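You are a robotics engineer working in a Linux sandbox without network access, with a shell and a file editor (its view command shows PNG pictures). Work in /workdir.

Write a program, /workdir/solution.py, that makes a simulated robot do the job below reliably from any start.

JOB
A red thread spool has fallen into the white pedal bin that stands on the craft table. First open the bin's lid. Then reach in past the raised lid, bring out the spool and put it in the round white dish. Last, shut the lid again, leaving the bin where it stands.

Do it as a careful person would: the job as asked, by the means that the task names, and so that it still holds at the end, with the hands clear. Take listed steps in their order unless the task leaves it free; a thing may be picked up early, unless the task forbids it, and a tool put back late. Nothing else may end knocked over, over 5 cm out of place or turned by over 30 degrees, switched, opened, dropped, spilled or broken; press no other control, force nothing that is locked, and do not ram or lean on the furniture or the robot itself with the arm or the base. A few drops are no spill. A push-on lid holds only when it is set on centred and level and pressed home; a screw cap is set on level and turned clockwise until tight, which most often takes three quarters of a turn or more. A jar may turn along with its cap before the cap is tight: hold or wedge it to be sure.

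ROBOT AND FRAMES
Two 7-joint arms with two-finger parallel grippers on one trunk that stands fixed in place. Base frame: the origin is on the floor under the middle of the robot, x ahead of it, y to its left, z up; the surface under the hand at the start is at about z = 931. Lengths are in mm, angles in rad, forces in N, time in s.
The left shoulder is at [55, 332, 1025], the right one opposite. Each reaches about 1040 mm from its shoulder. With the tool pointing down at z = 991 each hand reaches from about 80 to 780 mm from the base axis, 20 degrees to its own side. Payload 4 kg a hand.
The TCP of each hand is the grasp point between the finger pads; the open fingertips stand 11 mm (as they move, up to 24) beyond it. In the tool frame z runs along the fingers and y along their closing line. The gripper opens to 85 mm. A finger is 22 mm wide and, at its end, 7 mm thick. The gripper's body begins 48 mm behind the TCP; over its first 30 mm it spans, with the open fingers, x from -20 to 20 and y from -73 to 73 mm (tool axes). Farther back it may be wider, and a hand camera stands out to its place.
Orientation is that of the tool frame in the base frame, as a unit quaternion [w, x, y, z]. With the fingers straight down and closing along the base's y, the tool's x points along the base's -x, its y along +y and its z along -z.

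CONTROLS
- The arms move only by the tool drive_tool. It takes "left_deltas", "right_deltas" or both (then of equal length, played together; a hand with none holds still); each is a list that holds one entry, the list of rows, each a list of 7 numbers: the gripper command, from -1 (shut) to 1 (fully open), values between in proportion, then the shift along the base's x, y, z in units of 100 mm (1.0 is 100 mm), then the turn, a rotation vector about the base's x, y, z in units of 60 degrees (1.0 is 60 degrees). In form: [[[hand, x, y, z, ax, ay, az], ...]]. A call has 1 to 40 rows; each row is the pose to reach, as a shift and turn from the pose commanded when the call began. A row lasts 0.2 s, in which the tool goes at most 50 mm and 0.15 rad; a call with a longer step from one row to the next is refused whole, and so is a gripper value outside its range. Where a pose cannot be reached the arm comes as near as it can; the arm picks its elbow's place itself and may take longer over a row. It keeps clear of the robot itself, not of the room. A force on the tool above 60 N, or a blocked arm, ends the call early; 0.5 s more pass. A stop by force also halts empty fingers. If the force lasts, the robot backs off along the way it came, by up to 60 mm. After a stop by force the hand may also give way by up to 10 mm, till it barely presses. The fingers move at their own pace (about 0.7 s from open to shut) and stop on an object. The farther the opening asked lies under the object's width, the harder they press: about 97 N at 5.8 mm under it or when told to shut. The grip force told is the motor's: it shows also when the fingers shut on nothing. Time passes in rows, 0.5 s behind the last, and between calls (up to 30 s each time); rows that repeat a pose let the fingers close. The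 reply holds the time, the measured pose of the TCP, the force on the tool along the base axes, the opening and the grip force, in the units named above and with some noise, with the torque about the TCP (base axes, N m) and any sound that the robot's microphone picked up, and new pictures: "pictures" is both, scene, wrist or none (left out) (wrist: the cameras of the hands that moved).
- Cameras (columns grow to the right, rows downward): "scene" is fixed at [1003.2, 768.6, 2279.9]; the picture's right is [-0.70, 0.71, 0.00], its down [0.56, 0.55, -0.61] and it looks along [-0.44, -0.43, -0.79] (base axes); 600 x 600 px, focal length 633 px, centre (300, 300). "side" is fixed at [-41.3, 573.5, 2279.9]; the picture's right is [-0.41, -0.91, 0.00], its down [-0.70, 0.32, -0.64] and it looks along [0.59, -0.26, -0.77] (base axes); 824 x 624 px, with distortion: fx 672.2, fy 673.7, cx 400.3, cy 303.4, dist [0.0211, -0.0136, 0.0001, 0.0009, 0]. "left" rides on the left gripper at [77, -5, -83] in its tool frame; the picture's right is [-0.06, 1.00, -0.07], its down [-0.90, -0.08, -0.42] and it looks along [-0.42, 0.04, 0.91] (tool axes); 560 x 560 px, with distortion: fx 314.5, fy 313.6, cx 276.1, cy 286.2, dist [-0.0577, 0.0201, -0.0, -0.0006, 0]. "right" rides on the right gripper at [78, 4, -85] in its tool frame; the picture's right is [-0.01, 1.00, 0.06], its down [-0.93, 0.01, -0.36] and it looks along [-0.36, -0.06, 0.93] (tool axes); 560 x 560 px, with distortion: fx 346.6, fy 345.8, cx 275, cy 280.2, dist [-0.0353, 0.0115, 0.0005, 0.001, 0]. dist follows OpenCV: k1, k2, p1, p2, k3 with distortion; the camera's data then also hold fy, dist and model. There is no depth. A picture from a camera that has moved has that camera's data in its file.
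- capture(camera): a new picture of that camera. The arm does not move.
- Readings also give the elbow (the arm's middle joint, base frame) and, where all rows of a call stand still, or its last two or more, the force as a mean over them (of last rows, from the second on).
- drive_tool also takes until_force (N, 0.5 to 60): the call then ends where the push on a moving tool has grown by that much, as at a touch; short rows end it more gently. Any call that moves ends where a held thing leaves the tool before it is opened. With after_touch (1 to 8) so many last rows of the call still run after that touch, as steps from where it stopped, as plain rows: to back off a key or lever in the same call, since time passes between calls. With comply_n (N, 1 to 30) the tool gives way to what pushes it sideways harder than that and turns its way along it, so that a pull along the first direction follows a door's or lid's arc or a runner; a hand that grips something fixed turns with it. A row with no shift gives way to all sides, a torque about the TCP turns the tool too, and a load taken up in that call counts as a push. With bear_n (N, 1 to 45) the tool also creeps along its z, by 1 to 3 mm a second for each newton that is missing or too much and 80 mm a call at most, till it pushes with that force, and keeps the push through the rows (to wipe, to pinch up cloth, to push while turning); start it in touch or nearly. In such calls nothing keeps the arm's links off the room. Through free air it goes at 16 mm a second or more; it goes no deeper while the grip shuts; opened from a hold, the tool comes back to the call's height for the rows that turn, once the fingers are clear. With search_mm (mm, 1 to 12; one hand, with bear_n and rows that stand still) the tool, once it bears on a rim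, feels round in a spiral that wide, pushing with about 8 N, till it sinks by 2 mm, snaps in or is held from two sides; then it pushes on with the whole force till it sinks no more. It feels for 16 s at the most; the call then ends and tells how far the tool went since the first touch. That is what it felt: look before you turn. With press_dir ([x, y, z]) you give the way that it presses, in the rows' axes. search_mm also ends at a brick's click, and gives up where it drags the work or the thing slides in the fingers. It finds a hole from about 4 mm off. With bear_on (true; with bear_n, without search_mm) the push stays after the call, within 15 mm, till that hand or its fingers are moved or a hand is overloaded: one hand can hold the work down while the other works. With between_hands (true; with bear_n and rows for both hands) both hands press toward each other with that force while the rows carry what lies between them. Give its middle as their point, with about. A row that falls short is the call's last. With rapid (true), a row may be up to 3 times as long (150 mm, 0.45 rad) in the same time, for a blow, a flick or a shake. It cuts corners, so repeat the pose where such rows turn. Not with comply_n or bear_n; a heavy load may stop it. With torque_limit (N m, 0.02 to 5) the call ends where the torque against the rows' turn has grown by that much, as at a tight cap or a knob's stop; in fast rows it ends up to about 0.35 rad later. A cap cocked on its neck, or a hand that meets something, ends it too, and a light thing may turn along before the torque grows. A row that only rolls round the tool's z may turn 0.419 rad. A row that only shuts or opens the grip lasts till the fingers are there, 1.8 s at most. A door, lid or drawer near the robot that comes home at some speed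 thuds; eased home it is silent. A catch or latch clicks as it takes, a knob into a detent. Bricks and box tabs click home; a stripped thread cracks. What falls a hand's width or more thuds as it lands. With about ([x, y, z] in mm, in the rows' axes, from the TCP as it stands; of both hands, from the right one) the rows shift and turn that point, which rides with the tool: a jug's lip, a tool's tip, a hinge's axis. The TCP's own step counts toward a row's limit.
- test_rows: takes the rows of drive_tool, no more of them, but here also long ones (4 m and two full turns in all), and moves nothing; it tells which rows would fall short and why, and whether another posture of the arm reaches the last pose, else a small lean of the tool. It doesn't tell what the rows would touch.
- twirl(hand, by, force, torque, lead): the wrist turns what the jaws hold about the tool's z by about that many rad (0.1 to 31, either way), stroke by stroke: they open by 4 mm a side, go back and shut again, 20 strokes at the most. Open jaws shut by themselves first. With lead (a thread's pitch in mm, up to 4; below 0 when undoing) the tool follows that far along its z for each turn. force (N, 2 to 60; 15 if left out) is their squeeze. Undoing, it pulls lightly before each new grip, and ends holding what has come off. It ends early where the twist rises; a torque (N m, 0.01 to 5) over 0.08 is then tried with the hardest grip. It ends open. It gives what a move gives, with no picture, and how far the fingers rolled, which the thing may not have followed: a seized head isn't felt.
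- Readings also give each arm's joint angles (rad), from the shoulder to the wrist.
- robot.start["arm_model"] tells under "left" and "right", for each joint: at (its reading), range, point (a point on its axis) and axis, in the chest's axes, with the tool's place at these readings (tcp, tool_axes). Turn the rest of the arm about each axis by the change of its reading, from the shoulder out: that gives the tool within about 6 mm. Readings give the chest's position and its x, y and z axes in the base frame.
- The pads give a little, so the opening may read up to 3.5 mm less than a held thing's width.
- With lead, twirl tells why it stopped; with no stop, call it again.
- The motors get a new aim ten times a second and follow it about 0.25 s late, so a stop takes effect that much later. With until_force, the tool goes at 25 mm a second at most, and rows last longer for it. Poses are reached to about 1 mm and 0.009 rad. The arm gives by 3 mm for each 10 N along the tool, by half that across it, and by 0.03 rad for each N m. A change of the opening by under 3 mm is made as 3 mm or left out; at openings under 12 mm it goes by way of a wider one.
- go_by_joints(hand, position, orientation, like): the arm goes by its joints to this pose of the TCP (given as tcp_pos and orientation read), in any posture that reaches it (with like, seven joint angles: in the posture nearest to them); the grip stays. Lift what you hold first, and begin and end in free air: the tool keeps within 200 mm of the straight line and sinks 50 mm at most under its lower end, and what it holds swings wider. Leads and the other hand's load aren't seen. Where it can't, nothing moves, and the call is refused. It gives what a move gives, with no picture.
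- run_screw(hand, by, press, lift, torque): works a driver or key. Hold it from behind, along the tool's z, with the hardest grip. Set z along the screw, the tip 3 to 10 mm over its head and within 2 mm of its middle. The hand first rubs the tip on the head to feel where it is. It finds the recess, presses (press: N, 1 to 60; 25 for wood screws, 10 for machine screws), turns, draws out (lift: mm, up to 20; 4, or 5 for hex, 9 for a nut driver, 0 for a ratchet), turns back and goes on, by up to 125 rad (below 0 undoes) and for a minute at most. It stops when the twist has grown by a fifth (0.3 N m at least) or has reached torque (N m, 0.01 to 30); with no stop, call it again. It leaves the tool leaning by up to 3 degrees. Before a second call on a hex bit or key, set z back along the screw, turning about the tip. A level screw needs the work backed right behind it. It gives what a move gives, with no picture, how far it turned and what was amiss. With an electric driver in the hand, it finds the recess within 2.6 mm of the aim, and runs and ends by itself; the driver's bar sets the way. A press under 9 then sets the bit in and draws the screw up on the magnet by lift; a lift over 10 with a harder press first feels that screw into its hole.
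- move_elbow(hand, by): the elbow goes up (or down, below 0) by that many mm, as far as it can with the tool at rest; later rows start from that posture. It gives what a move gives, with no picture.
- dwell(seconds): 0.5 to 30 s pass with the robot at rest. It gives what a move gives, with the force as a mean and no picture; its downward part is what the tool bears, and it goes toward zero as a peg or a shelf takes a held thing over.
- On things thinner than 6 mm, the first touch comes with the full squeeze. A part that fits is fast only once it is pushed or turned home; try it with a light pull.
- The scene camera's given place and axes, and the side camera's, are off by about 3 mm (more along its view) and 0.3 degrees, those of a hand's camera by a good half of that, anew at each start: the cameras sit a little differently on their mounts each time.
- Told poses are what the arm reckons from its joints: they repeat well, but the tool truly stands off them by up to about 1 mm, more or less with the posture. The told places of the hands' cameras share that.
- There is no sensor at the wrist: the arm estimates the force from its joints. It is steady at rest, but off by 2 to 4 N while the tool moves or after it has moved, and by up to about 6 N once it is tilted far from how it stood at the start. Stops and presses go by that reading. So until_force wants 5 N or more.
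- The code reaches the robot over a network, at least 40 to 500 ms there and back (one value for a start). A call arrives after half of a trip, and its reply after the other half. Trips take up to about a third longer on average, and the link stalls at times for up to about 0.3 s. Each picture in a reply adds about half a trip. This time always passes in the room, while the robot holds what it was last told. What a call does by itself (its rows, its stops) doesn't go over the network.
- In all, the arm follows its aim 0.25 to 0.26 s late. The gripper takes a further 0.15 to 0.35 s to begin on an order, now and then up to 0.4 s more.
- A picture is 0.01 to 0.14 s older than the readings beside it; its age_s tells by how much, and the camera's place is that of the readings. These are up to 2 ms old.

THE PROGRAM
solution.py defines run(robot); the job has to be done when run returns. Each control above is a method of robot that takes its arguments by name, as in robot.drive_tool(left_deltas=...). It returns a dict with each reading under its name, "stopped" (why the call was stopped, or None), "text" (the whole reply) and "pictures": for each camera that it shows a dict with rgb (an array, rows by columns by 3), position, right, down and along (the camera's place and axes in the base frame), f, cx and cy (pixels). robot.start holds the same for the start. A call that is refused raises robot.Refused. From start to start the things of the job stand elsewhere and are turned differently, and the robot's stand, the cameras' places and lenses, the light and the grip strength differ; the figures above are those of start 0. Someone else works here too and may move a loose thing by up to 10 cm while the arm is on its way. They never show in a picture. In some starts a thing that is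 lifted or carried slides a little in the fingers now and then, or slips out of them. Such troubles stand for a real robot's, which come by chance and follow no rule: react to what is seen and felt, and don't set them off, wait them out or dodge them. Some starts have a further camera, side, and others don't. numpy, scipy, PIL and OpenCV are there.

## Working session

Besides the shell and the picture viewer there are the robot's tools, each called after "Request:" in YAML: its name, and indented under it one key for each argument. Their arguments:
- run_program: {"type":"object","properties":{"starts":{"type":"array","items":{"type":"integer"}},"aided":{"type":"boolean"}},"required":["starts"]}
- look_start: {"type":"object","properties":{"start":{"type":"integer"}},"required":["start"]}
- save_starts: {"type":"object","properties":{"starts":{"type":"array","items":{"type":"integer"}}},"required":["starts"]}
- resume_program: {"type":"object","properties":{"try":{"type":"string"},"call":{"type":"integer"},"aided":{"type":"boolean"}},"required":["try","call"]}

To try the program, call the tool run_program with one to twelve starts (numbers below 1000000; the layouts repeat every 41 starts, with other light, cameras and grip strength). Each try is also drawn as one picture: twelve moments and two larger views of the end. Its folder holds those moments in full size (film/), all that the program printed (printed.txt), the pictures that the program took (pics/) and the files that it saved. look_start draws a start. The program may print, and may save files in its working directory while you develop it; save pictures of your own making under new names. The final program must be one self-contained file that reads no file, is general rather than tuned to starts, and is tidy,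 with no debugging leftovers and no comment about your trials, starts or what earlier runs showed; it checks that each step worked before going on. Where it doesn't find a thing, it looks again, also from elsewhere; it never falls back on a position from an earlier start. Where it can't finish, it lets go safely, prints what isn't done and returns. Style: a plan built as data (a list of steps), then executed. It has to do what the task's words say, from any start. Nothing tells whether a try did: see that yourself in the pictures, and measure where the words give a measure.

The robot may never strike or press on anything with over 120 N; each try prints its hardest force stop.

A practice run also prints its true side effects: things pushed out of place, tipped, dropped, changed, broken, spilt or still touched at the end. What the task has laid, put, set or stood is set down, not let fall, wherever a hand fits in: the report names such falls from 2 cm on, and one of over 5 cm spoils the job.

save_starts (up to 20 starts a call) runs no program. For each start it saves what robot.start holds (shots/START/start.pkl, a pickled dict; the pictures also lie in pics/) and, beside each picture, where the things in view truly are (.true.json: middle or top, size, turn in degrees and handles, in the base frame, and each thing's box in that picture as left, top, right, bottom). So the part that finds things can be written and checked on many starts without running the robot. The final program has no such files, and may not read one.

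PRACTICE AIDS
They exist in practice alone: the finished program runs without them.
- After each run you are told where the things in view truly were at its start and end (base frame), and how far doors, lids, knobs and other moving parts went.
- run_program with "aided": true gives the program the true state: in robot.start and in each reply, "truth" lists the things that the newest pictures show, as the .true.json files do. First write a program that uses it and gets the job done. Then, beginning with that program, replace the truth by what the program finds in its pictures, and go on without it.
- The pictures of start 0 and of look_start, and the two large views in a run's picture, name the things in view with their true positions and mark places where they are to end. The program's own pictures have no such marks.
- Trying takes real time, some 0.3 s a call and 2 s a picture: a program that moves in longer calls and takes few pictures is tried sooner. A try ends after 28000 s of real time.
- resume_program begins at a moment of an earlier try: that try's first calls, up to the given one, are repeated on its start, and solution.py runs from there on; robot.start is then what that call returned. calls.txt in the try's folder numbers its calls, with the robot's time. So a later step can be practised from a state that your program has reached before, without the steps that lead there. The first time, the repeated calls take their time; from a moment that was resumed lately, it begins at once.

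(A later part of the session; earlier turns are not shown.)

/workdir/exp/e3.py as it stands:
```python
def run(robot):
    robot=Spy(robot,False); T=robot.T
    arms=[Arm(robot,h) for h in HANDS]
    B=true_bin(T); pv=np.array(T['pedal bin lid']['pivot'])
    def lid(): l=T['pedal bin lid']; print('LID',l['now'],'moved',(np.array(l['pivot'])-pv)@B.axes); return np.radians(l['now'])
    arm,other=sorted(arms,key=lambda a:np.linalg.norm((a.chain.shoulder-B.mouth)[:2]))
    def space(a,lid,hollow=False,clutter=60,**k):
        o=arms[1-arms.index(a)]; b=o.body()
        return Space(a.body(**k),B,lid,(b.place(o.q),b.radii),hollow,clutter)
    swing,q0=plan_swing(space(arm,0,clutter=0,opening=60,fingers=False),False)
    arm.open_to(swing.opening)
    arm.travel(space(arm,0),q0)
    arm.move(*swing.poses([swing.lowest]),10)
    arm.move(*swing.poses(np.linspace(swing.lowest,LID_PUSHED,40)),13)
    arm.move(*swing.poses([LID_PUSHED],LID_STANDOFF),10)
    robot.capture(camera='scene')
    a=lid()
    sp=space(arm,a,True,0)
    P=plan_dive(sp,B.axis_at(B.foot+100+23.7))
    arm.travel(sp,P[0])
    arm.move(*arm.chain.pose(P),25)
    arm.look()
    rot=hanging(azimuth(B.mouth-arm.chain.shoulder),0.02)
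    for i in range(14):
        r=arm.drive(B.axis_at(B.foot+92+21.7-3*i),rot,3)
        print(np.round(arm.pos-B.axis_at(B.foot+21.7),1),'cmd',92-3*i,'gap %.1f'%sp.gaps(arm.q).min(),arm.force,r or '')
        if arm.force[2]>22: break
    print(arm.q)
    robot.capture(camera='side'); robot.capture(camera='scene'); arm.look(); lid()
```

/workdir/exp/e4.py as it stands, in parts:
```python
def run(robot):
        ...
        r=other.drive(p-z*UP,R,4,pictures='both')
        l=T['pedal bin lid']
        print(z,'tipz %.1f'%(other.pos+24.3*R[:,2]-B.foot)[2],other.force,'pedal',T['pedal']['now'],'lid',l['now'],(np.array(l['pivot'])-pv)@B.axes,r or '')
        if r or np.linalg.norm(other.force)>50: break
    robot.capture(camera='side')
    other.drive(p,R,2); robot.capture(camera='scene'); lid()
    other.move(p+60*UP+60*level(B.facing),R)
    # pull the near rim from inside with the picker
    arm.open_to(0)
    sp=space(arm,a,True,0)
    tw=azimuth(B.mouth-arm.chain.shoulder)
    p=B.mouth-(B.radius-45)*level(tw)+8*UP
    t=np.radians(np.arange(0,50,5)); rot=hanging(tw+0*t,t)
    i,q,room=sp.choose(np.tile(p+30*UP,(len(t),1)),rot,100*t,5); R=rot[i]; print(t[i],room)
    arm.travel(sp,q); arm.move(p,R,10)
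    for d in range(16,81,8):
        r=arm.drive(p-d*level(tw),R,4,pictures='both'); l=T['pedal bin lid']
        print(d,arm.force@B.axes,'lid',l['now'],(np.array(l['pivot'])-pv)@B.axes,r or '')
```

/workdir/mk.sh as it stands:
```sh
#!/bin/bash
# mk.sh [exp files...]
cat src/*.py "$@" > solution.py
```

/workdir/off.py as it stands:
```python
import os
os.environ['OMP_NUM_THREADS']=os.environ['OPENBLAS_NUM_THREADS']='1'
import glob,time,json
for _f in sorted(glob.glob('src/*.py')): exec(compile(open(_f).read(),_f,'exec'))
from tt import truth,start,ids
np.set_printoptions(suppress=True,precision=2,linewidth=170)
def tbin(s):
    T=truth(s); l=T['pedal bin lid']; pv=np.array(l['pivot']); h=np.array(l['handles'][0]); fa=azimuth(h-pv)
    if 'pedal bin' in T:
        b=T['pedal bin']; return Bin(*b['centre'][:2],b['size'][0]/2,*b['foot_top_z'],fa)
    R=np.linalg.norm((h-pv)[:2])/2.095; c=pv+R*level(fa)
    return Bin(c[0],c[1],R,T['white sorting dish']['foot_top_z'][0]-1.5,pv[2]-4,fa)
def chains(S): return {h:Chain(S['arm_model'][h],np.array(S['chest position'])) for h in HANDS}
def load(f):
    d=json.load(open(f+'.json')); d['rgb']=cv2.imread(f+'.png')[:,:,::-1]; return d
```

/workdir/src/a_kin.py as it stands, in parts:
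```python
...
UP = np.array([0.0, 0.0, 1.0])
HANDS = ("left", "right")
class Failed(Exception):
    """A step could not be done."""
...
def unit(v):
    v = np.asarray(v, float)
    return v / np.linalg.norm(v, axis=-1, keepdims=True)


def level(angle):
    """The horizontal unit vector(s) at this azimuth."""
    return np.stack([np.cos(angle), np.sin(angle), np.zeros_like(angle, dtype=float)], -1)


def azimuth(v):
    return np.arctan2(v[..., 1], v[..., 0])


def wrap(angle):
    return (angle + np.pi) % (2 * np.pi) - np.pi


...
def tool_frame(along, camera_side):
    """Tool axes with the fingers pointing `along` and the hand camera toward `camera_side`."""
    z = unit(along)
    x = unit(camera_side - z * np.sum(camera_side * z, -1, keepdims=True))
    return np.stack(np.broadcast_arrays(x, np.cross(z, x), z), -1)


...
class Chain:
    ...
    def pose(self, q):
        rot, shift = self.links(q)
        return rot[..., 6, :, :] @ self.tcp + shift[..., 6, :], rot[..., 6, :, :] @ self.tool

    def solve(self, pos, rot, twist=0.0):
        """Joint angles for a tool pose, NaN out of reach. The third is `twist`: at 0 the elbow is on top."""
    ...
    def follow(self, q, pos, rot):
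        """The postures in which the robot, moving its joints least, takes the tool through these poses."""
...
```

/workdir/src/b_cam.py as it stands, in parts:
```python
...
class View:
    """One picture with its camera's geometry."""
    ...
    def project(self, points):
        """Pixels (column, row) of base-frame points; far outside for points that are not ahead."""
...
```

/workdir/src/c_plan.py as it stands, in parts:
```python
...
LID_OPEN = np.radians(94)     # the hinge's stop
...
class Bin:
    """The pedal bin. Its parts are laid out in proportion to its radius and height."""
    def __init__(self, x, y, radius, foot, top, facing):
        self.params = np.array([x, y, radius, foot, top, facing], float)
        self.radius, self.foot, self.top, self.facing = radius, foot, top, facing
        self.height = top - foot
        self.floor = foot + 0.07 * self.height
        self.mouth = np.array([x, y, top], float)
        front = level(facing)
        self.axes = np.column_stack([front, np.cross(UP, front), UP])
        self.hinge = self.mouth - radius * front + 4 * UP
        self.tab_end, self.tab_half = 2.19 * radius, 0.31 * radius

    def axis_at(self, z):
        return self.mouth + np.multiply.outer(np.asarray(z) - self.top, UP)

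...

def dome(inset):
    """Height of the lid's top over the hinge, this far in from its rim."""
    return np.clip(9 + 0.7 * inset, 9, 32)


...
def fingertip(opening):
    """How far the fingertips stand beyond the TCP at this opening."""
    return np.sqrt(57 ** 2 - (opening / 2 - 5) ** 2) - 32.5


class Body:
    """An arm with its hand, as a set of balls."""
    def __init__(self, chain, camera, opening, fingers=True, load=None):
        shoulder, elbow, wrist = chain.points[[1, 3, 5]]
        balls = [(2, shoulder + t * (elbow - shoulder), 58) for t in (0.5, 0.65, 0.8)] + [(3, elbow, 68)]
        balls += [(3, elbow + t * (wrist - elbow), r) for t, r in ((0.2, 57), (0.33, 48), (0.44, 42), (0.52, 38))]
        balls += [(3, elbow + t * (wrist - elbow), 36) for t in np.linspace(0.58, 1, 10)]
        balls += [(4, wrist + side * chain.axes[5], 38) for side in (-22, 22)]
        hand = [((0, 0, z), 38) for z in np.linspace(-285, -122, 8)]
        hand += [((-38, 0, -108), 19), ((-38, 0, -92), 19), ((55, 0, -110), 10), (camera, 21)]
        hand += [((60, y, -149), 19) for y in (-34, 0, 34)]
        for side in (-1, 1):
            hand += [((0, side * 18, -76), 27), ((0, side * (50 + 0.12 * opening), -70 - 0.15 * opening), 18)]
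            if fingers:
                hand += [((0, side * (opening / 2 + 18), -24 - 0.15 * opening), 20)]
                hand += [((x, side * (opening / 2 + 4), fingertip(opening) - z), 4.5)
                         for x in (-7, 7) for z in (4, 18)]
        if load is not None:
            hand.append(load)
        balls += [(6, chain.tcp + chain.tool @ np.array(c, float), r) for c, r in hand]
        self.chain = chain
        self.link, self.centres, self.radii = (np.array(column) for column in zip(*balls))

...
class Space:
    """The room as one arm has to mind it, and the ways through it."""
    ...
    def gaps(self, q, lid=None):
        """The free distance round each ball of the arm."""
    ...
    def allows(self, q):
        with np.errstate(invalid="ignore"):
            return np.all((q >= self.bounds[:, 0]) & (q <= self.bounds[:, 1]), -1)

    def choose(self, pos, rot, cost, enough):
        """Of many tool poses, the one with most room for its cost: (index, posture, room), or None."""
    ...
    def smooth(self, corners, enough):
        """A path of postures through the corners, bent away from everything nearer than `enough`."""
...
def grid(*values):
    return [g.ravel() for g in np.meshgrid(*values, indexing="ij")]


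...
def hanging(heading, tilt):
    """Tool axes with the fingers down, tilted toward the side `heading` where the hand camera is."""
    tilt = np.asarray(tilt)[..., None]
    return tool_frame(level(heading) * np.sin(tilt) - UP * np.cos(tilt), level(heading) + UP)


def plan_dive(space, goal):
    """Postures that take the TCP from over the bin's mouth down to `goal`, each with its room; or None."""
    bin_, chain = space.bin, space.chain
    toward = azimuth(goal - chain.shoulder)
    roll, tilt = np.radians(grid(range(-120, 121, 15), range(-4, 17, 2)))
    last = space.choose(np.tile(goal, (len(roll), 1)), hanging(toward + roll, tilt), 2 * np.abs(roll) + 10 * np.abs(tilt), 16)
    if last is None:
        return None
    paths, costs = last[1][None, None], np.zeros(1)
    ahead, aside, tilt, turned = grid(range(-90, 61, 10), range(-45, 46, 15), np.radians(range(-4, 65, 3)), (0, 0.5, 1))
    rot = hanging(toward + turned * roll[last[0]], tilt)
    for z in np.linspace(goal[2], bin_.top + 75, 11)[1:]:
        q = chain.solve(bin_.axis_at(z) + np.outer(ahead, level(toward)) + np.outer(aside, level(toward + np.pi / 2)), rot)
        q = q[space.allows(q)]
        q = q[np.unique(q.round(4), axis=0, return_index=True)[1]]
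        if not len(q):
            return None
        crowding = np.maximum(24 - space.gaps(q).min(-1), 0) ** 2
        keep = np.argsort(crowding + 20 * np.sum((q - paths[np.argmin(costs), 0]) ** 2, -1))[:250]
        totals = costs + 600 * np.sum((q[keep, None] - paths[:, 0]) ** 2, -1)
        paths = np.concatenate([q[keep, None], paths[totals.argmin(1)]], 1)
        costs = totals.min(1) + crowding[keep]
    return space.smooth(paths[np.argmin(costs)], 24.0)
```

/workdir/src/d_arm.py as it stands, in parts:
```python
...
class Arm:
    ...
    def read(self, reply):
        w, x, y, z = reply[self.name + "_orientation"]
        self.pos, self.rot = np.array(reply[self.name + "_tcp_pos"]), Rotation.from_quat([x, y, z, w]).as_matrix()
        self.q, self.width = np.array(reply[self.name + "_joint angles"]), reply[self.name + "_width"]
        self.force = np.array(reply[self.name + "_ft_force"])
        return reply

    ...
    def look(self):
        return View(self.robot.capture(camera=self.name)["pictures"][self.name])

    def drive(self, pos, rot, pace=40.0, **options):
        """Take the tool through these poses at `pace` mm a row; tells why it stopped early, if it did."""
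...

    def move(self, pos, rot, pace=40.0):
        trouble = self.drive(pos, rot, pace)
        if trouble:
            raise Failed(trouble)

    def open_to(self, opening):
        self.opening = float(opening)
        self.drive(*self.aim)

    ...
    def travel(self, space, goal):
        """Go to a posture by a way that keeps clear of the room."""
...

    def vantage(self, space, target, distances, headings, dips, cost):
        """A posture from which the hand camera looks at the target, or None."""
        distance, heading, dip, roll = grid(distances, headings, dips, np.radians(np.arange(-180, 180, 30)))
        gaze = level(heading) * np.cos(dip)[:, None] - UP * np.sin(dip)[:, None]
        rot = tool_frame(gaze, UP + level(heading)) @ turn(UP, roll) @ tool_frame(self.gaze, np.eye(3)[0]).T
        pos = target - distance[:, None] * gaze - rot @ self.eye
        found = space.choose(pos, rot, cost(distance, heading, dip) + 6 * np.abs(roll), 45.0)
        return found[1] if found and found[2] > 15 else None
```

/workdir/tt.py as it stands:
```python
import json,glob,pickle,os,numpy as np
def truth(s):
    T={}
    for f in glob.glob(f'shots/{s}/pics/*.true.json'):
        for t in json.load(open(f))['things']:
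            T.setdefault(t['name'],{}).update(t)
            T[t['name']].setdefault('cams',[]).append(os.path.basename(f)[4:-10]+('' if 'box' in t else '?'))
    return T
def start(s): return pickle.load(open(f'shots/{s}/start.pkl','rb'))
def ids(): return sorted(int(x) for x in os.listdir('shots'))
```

```bash
cd /workdir
python - <<'EOF'
s=open('src/c_plan.py').read()
s=s.replace("((0.2, 57), (0.33, 48), (0.44, 42), (0.52, 38))","((0.2, 57), (0.33, 48), (0.42, 44), (0.48, 42), (0.53, 40))")
s=s.replace("(wrist - elbow), 36) for t in np.linspace(0.58, 1, 10)","(wrist - elbow), 39.5) for t in np.linspace(0.58, 1, 10)")
i=s.index('def plan_dive')
s=s[:i]+'''def plan_reach(space, tip, reach, headings=None):
    """The roomiest posture that has the point `reach` mm beyond the TCP at `tip`, and its room."""
    toward = azimuth(tip - space.chain.shoulder)
    headings = toward + np.radians(range(-160, 161, 20)) if headings is None else headings
    best, found = (0.0, 0.0), None
    for step, count in ((0.1, 5), (0.02, 4)):
        heading, ahead, aside = grid(headings, *(b + step * np.arange(-count, count + 1) for b in best))
        along = unit(np.outer(ahead, level(toward)) + np.outer(aside, level(toward + np.pi / 2)) - UP)
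        cost = 1.5 * np.abs(wrap(heading - toward)) + 6 * np.hypot(ahead, aside)
        found = space.choose(tip - reach * along, tool_frame(along, level(heading)), cost, 15.0)
        if found is None:
            return None, -np.inf
        headings, best = heading[found[0]], (ahead[found[0]], aside[found[0]])
    return found[1:]


'''+s[i:]
open('src/c_plan.py','w').write(s)
s=open('src/d_arm.py').read()
i=s.index('    def vantage(')
s=s[:i]+'''    def thread(self, space, *postures):
        """Steer the tool slowly through a narrow place to a posture."""
        need = min(3.0, space.room(np.array([self.q, postures[-1]])) - 2)
        poses = self.chain.pose(space.smooth([self.q, *postures], 20.0)[1:])
        if space.room(self.chain.follow(self.q, *poses)) < need:
            raise Failed("the hand finds no free way")
        self.move(*poses, 22)

'''+s[i:]
open('src/d_arm.py','w').write(s)
s=open('exp/e3.py').read()
i=s.index("    sp=space(arm,a,True,0)")
s=s[:i]+'''    B0=B
    arm.open_to(0)
    sp=space(arm,a,True,0)
    P=plan_dive(sp,B.axis_at(B.floor+200))
    arm.travel(sp,P[0])
    arm.move(*arm.chain.pose(P),25)
    arm.look()
    tw=level(azimuth(B.mouth-arm.chain.shoulder))
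    for way in (-tw,tw):
        sp=space(arm,a,True,0)
        for z in range(30,160,10):
            q,room=plan_reach(sp,B.axis_at(B.floor+z)+(0.93*B.radius-22)*way,24.3)
            if room>5: break
        print('z',z+B.floor-B.foot,q,room,np.degrees(np.arccos(-arm.chain.pose(q)[1][2,2])))
        arm.thread(sp,q); arm.look(); p,R=arm.aim
        for d in (5,15,25,40,60,80,100):
            r=arm.drive(p+d*way,R,5,pictures='both'); l=T['pedal bin lid']
            print(d,(arm.force@way).round(1),arm.force[2],(np.array(l['pivot'])-pv)@B.axes,l['axis'],r or '')
            if l['pivot'][2]-pv[2]>15 or r: break
        arm.move(arm.pos-15*way,R,5)
        robot.capture(camera='scene'); l=T['pedal bin lid']; ax=unit(l['axis']); f=np.cross(ax,UP); f=f*np.sign(f@level(B.facing))
        c=np.array(l['pivot'])+B.radius*f
        B=Bin(c[0],c[1],B.radius,B.foot,B.top,azimuth(f)); print('bin',B.params-B0.params)
        sp=space(arm,a,True,0)
        arm.thread(sp,plan_reach(sp,B.axis_at(B.floor+180),24.3)[0]); arm.look()
'''
open('exp/e5.py','w').write(s)
EOF
./mk.sh exp/common.py exp/e5.py
```

```text
(no output)
```

Request:
run_program:
  starts: [22,4,21]
  aided: true

```text
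start 22: the program ran to its end; ended at 72 s after 36 calls; force stops 0; side effects: bin was pushed out of place; picture: runs/021_start22/film.png
truly, at the start (base frame, mm): pedal bin lid middle [698.0, -200.0, 1302.0], turned to -0.0 degrees (shut 0.0, open 94.0); white sorting dish middle [704.0, -761.0, 925.0], turned -105.0 degrees; pedal middle [548.0, -183.0, 949.0], turned to 0.0 degrees (shut 0.0, open 6.0); pedal bin middle [699.0, -200.0, 1094.0], turned -96.0 degrees
truly, at the end (base frame, mm): pedal bin lid middle [797.0, -211.0, 1413.0], turned to 94.0 degrees (shut 0.0, open 94.0); thread spool middle [644.0, -210.0, 953.0], turned -151.0 degrees; white sorting dish middle [704.0, -761.0, 925.0], turned -105.0 degrees; pedal bin middle [646.0, -209.0, 1094.0], turned -91.0 degrees; pedal middle [494.0, -207.0, 947.0], turned to 0.3 degrees (shut 0.0, open 6.0); black fine-liner pen middle [985.0, -213.0, 911.0], turned -149.0 degrees; oblong card blank middle [997.0, -131.0, 907.0], turned -133.0 degrees; fine-liner cap middle [1013.0, -260.0, 912.0], turned -149.0 degrees
truly, parts that move: pedal bin lid turns from 0 (shut) to 94 (open) degrees: -0 at the start, -0 to 94 on the way, 94 at the end; pedal turns from 0 (shut) to 6 (open) degrees: 0 at the start, 0 to 0.3 on the way, 0.3 at the end
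LID 94.0 moved [0. 0. 0.]
z 176.32000000000016 [ 0.2   0.65 -0.    0.75  0.    1.77  0.  ] -13.646645607283531 1.1457660400445477
5 -13.3 -2.4 [29.82  3.28  0.  ] [0.08, 1.0, 0.0] 
15 -14.9 -0.4 [39.54  6.36  0.  ] [0.08, 1.0, 0.0] 
25 -13.6 1.5 [49.26  9.44  0.  ] [0.08, 1.0, 0.0] 
40 -10.4 2.0 [63.96 13.06  0.  ] [0.08, 1.0, 0.0] 
60 -15.7 4.4 [81.41 19.    0.  ] [0.07, 1.0, 0.0] 
80 -14.2 2.9 [99.97 24.06  0.  ] [0.07, 1.0, 0.0] 
100 -10.9 2.7 [120.41  30.33   0.  ] [0.07, 1.0, 0.0] 
bin [-123.19  -22.17    0.      0.      0.      0.04]
z 86.32000000000005 [ 0.18  0.5  -0.    1.35 -0.06  0.92  2.82] 8.33069008405738 20.914774388317102
5 -1.7 -0.3 [121.51  25.55   0.  ] [0.07, 1.0, 0.0] 
15 -14.5 -1.5 [119.59  24.41   0.  ] [0.06, 1.0, 0.0] 
25 -11.7 0.2 [109.75  21.72   0.  ] [0.05, 1.0, 0.0] 
40 -11.0 0.5 [94.14 15.61  0.  ] [0.03, 1.0, 0.0] 
60 -8.3 1.2 [71.48 10.02  0.  ] [0.02, 1.0, 0.0] 
80 -1.7 -0.8 [53.01  1.71  0.  ] [0.02, 1.0, 0.0] the hand fell short
bin [-52.49  -9.74   0.     0.     0.     0.1 ]

start 4: the program crashed; ended at 38 s after 12 calls; force stops 1, the hardest at 78 N; side effects: bin was pushed out of place; picture: runs/021_start4/film.png
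truly, at the start (base frame, mm): pedal bin lid middle [667.0, 104.0, 1338.0], turned to -0.0 degrees (shut 0.0, open 94.0); white sorting dish middle [915.0, -142.0, 983.0], turned -22.0 degrees; pedal bin middle [667.0, 105.0, 1142.0], turned -31.0 degrees; pedal middle [589.0, -23.0, 1004.0], turned to -0.0 degrees (shut 0.0, open 6.0)
truly, at the end (base frame, mm): pedal bin lid middle [695.0, 282.0, 1449.0], turned to 92.0 degrees (shut 0.0, open 94.0); thread spool middle [625.0, 156.0, 1010.0], turned -88.0 degrees; white sorting dish middle [915.0, -142.0, 983.0], turned -22.0 degrees; pedal bin middle [626.0, 155.0, 1142.0], turned -29.0 degrees; pedal middle [554.0, 23.0, 1004.0], turned to -0.0 degrees (shut 0.0, open 6.0); black fine-liner pen middle [829.0, 252.0, 969.0], turned -96.0 degrees
truly, parts that move: pedal bin lid turns from 0 (shut) to 94 (open) degrees: -0 at the start, -0 to 92 on the way, 92 at the end; pedal turns from 0 (shut) to 6 (open) degrees: -0 at the start, -0 to -0 on the way, -0 at the end
LID 91.2 moved [0. 0. 0.]
z 174.8499999999999 [ 0.35  0.28  0.    1.23 -0.    1.25  0.  ] -18.09572244221293 21.80139753656753
Traceback (most recent call last):
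  File "solution.py", line 647, in run
    arm.thread(sp,q); arm.look(); p,R=arm.aim
    ~~~~~~~~~~^^^^^^
  File "solution.py", line 573, in thread
    self.move(*poses, 22)
    ~~~~~~~~~^^^^^^^^^^^^
  File "solution.py", line 527, in move
    raise Failed(trouble)
<run_path>.Failed: stopped in row 16 (left hand): the force on the tool passed its limit at 78 N (the readings are from after the stop); the commanded pose is now the measured one

start 21: the program crashed; ended at 40 s after 14 calls; force stops 1, the hardest at 115 N; side effects: bin is still touched; picture: runs/021_start21/film.png
truly, at the start (base frame, mm): pedal bin lid middle [517.0, 510.0, 1378.0], turned to -0.0 degrees (shut 0.0, open 94.0); white sorting dish middle [902.0, 181.0, 990.0], turned 18.0 degrees; hello stamp middle [610.0, -385.0, 984.0], turned -94.0 degrees; brown powdered gift tag middle [624.0, -445.0, 971.0], turned -89.0 degrees; thanks stamp middle [672.0, -375.0, 984.0], turned -87.0 degrees; grey powdered gift tag middle [628.0, -497.0, 971.0], turned -93.0 degrees; pedal bin middle [517.0, 511.0, 1165.0], turned -14.0 degrees; black ink pad lid middle [770.0, -365.0, 989.0], turned -102.0 degrees; black ink pad middle [770.0, -365.0, 982.0], turned -102.0 degrees; pedal middle [481.0, 361.0, 1015.0], turned to -0.0 degrees (shut 0.0, open 6.0); watercolour card middle [763.0, -473.0, 972.0], turned -91.0 degrees; clear piercing ruler middle [763.0, -175.0, 976.0], turned -165.0 degrees
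truly, at the end (base frame, mm): pedal bin lid middle [553.0, 658.0, 1490.0], turned to 94.0 degrees (shut 0.0, open 94.0); thread spool middle [516.0, 509.0, 1019.0], turned -74.0 degrees; white sorting dish middle [902.0, 181.0, 990.0], turned 18.0 degrees; pedal bin middle [516.0, 509.0, 1165.0], turned -14.0 degrees; pedal middle [479.0, 360.0, 1015.0], turned to -0.0 degrees (shut 0.0, open 6.0); hello stamp middle [610.0, -385.0, 984.0], turned -94.0 degrees; brown powdered gift tag middle [624.0, -445.0, 971.0], turned -89.0 degrees; thanks stamp middle [672.0, -375.0, 984.0], turned -87.0 degrees; grey powdered gift tag middle [628.0, -497.0, 971.0], turned -93.0 degrees; black fine-liner pen middle [659.0, 720.0, 977.0], turned -111.0 degrees; black ink pad lid middle [770.0, -365.0, 989.0], turned -102.0 degrees; black ink pad middle [770.0, -365.0, 982.0], turned -102.0 degrees; fine-liner cap middle [713.0, 699.0, 977.0], turned -111.0 degrees; watercolour card middle [763.0, -473.0, 972.0], turned -91.0 degrees; clear piercing ruler middle [763.0, -175.0, 976.0], turned -165.0 degrees
truly, parts that move: pedal bin lid turns from 0 (shut) to 94 (open) degrees: -0 at the start, -0 to 94 on the way, 94 at the end; pedal turns from 0 (shut) to 6 (open) degrees: -0 at the start, -0 to -0 on the way, -0 at the end
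LID 94.0 moved [0. 0. 0.]
z 177.09000000000015 [-0.22  0.32  0.    1.09  0.2   1.89  2.67] -3.420078747963185 14.61178769761868
Traceback (most recent call last):
  File "solution.py", line 647, in run
    arm.thread(sp,q); arm.look(); p,R=arm.aim
    ~~~~~~~~~~^^^^^^
  File "solution.py", line 573, in thread
    self.move(*poses, 22)
    ~~~~~~~~~^^^^^^^^^^^^
  File "solution.py", line 527, in move
    raise Failed(trouble)
<run_path>.Failed: stopped in row 29 (left hand): the force on the tool passed its limit at 115 N (the readings are from after the stop); the commanded pose is now the measured one
```

```bash
cd /workdir
python - <<'EOF'
s=open('src/c_plan.py').read()
s=s.replace('''            hand += [((0, side * 18, -76), 27), ((0, side * (50 + 0.12 * opening), -70 - 0.15 * opening), 18)]
            if fingers:
                hand += [((0, side * (opening / 2 + 18), -24 - 0.15 * opening), 20)]
''','''            hand += [((0, side * 18, -76), 27), ((0, side * (48 + 0.09 * opening), -65 - 0.25 * opening), 16)]
            if fingers:
                hand += [((0, side * (opening / 2 + 16), fingertip(opening) - 50), 17)]
''')
s=s.replace("(camera, 21)]","(camera, 22)]")
i=s.index('def plan_reach');j=s.index('def plan_dive')
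s=s[:i]+'''def plan_reach(space, place, part, headings):
    """The roomiest posture, fingers about down, that has the point `part` of the tool at `place`; its room."""
    toward = azimuth(place - space.chain.shoulder)
    best, found = (0.0, 0.0), None
    for step, count in ((0.08, 5), (0.015, 4)):
        heading, ahead, aside = grid(headings, *(b + step * np.arange(-count, count + 1) for b in best))
        along = np.outer(ahead, level(toward)) + np.outer(aside, level(toward + np.pi / 2)) - UP
        rot = tool_frame(along, level(heading))
        cost = np.abs(wrap(heading - toward)) + 4 * np.hypot(ahead, aside) + 12 * np.abs(rot[:, 2, 1])
        found = space.choose(place - rot @ part, rot, cost, 15.0)
        if found is None:
            return None, -np.inf
        headings, best = heading[found[0]], (ahead[found[0]], aside[found[0]])
    return found[1:]


def plan_grasp(space, spool, least):
    """The posture whose fingertips get farthest down past the spool's top, by `least` mm or more; or None."""
    toward = azimuth(spool.centre - space.chain.shoulder)
    for depth in np.linspace(spool.height * 0.5 if spool.upright else spool.height - 4, least, 5):
        q, room = plan_reach(space, spool.top - depth * UP, fingertip(2 * spool.radius) * UP, spool.headings(toward))
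        if room > (1 if depth < least + 6 else 4):
            return q
    return None


def plan_shove(space, way):
    """The lowest tool pose, from the bin's mouth, with a knuckle of the open hand on its wall toward `way`."""
    bin_ = space.bin
    for z in bin_.floor + np.arange(115, 220, 15):
        wall = bin_.axis_at(z) + (bin_.bore - 15) * way
        q, room = max((plan_reach(space, wall, np.array([0, side * 58.0, -40]),
                                  azimuth(way) + side * np.radians([90, 105, 120])) for side in (-1, 1)),
                      key=lambda found: found[1])
        if room > 5:
            pos, rot = space.chain.pose(q)
            return pos - bin_.mouth, rot
    return None


'''+s[j:]
s=s.replace("        self.floor = foot + 0.07 * self.height\n","        self.floor, self.bore = foot + 0.07 * self.height, 0.925 * radius\n")
s=s.replace('''    def axis_at(self, z):''','''    def shifted(self, shift):
        return Bin(*self.mouth[:2] + shift[:2], *self.params[2:])

    def axis_at(self, z):''')
s=s.replace('''def dome(inset):''','''class Spool:
    """The spool, standing on the level `base` or, with an azimuth of its axis, lying on it."""

    def __init__(self, x, y, base, radius, lying=None):
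        self.radius, self.length, self.upright = radius, 3.06 * radius, lying is None
        self.axis = UP if self.upright else level(lying)
        self.height = self.length if self.upright else 2 * radius
        self.centre, self.top = np.array([x, y, base + self.height / 2]), np.array([x, y, base + self.height])

    def headings(self, toward):
        """The sides on which the hand camera may be for the fingers to close across the spool."""
        return toward + np.radians(range(-160, 161, 20)) if self.upright else azimuth(self.axis) + np.array([0, np.pi])


def dome(inset):''')
i=s.index('def plan_dive')
s=s[:i]+'''def plan_dive(space, depth):
    """A path of postures that takes the TCP from over the bin's mouth down to the level `depth`, or None."""
    bin_, chain = space.bin, space.chain
    toward = azimuth(bin_.mouth - chain.shoulder)
    ahead, aside, tilt = grid(range(-90, 61, 10), range(-45, 46, 15), np.radians(range(-4, 65, 3)))
    offsets = np.outer(ahead, level(toward)) + np.outer(aside, level(toward + np.pi / 2))
    paths = costs = None
    for z in np.linspace(depth, bin_.top + 90, 9):
        q = chain.solve(bin_.axis_at(z) + offsets, hanging(toward + 0 * tilt, tilt))
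        q = q[space.allows(q)]
        if not len(q):
            return None
        crowding = np.maximum(24 - space.gaps(q).min(-1), 0) ** 2
        if paths is None:
            pos, rot = chain.pose(q)
            first = np.argmin(crowding + 0.1 * np.linalg.norm(pos - bin_.axis_at(z), axis=1) + 200 * rot[:, 2, 2])
            paths, costs = q[first][None, None], np.zeros(1)
            continue
        keep = np.argsort(crowding + 20 * np.sum((q - paths[np.argmin(costs), 0]) ** 2, -1))[:250]
        totals = costs + 600 * np.sum((q[keep, None] - paths[:, 0]) ** 2, -1)
        paths = np.concatenate([q[keep, None], paths[totals.argmin(1)]], 1)
        costs = totals.min(1) + crowding[keep]
    path = space.smooth(paths[np.argmin(costs)], 24.0)
    return path if space.room(path) > 4 else None
'''
open('src/c_plan.py','w').write(s)
s=open('src/d_arm.py').read()
i=s.index('    def thread(');j=s.index('    def vantage(')
s=s[:i]+'''    def thread(self, space, *postures):
        """Steer the tool through a narrow place to the last of these postures, slowly and minding any touch."""
        need = min(3.0, space.room(np.array([self.q, postures[-1]])) - 2)
        poses = self.chain.pose(space.smooth([self.q, *postures], 20.0)[1:])
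        if space.room(self.chain.follow(self.q, *poses)) < need:
            raise Failed("the hand finds no free way")
        self.move(*poses, 12, until_force=14)

    def raise_elbow(self):
        if abs(self.q[2]) > 0.06:
            self.read(self.robot.move_elbow(hand=self.name, by=40))

'''+s[j:]
s=s.replace('''    def move(self, pos, rot, pace=40.0):
        trouble = self.drive(pos, rot, pace)''','''    def move(self, pos, rot, pace=40.0, **options):
        trouble = self.drive(pos, rot, pace, **options)''')
open('src/d_arm.py','w').write(s)
EOF
cat > t1.py <<'EOF'
from off import *
import sys
tops={4:68,13:70,21:70,22:68,24:68,26:75}
rng=np.random.default_rng(0)
for s in (0,4,12,13,17,18,21,22,24,26,28):
    S=start(s); B=tbin(s); C=chains(S); h,o=sorted(HANDS,key=lambda h:np.linalg.norm((C[h].shoulder-B.mouth)[:2])); c=C[h]
    ob=(np.array([[0,0,-1000.]]),np.array([1.])); tw=azimuth(B.mouth-c.shoulder); t=time.time()
    mk=lambda B,op=46,**k: Space(Body(c,(84,0,-96),op,**k),B,LID_OPEN,ob,True)
    r=(B.foot+tops.get(s,0)-B.floor)/3.06 if s in tops else 14
    P=plan_dive(mk(B),B.floor+220)
    out=[]
    for off in [0*UP]+[(B.bore-35)*level(tw+a) for a in np.radians((0,45,90,135,180))]:
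        for d in range(0,141,20):
            b=B.shifted(-d*level(tw)); q=plan_grasp(mk(b),Spool(*(b.mouth+off)[:2],b.floor,r),7)
            if q is not None: break
        if q is None: out.append(None); continue
        sp=mk(b); P=plan_dive(sp,B.floor+220); pos,rot=c.pose(q); q1=c.solve(pos+40*UP,rot)
        W=sp.smooth([P[-1],q1],20.); 
        out.append((d,int(b.floor+3.06*r-pos[2]+23.7),int(np.degrees(q[6])),int(sp.room(c.follow(P[-1],*c.pose(W))))))
    sh=[plan_shove(mk(B,85,fingers=False),w*level(tw)) for w in (-1,1)]
    print(s,out,'shove z',[None if x is None else int(x[0][2]+B.height+40) for x in sh],'%.0fs'%(time.time()-t))
EOF
python t1.py
```

```text
0 [(0, 10, 0, 19), (20, 11, 157, 4), (20, 11, 132, 3), (20, 10, 70, 2), (20, 7, 33, 3), (20, 7, 0, 2)] shove z [139, 138] 3s
4 [(60, 6, 0, 19), (120, 10, -158, 4), (100, 7, 157, 3), (100, 10, 112, 2), (80, 7, 13, 1), (100, 10, 19, 2)] shove z [None, 172] 4s
12 [(0, 21, 0, 15), (0, 23, -158, 14), (0, 22, 122, 15), (0, 22, 79, 15), (0, 22, 30, 15), (0, 22, 0, 15)] shove z [130, 130] 2s
13 [(40, 7, 0, 19), (80, 7, 157, 3), (80, 7, 133, 2), (80, 7, 70, 2), (60, 7, 73, 1), (80, 7, 0, 2)] shove z [152, 164] 4s
17 [(0, 21, -161, 13), (0, 21, 157, 5), (0, 21, 109, 6), (0, 22, 67, 7), (0, 22, 32, 7), (0, 21, 0, 7)] shove z [130, 132] 2s
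18 [(0, 14, 0, 23), (20, 11, 158, 10), (0, 7, -156, 1), (0, 11, -112, 1), (0, 10, -14, 1), (0, 7, 19, 2)] shove z [136, 145] 2s
21 [(140, 6, 0, 3), None, None, None, None, None] shove z [168, 179] 5s
22 [(100, 10, 0, 10), (120, 10, -158, 1), (120, 10, -132, 1), (120, 10, -70, 1), (120, 7, -33, 3), (120, 7, 0, 2)] shove z [169, 175] 5s
24 [(80, 6, 0, 20), (120, 10, 157, 4), (100, 7, 155, 1), (120, 10, 70, 2), (120, 7, 33, 2), (140, 7, 0, 7)] shove z [153, 177] 5s
26 [(120, 7, 0, 9), None, None, None, None, None] shove z [168, 174] 5s
28 [(0, 21, 0, 15), (0, 22, -158, 14), (0, 22, 119, 15), (0, 22, 77, 15), (0, 22, 29, 15), (0, 22, 0, 14)] shove z [130, 130] 2s
```

```bash
cd /workdir && cat > t2.py <<'EOF'
from off import *
ims=[]
for s in (4,13,21,22,24,26,0,18):
    S=start(s); B=tbin(s); C=chains(S); h=min(HANDS,key=lambda h:np.linalg.norm((C[h].shoulder-B.mouth)[:2]))
    tw=azimuth(B.mouth-C[h].shoulder); a,b=np.mgrid[-170:170,-170:170]*2.5
    P=B.axis_at(B.foot)-a[...,None]*level(tw)-b[...,None]*level(tw+np.pi/2)
    v=View(S['pictures']['side']); uv=v.project(P).astype(np.float32)
    im=cv2.remap(v.rgb,uv[...,0],uv[...,1],cv2.INTER_LINEAR).astype(np.uint8)[...,::-1].copy()
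    cv2.circle(im,(170,170),int(B.radius/2.5),(0,255,0),1); cv2.circle(im,(170,170+48),int(B.radius/2.5),(0,0,255),1); cv2.circle(im,(170,218),2,(0,0,255),-1); cv2.putText(im,str(s),(3,15),0,.6,(0,255,255),2)
    ims.append(im)
cv2.imwrite('pics/m.png',np.vstack([np.hstack(ims[:4]),np.hstack(ims[4:])]))
EOF
python t2.py
```

```text
(no output)
```

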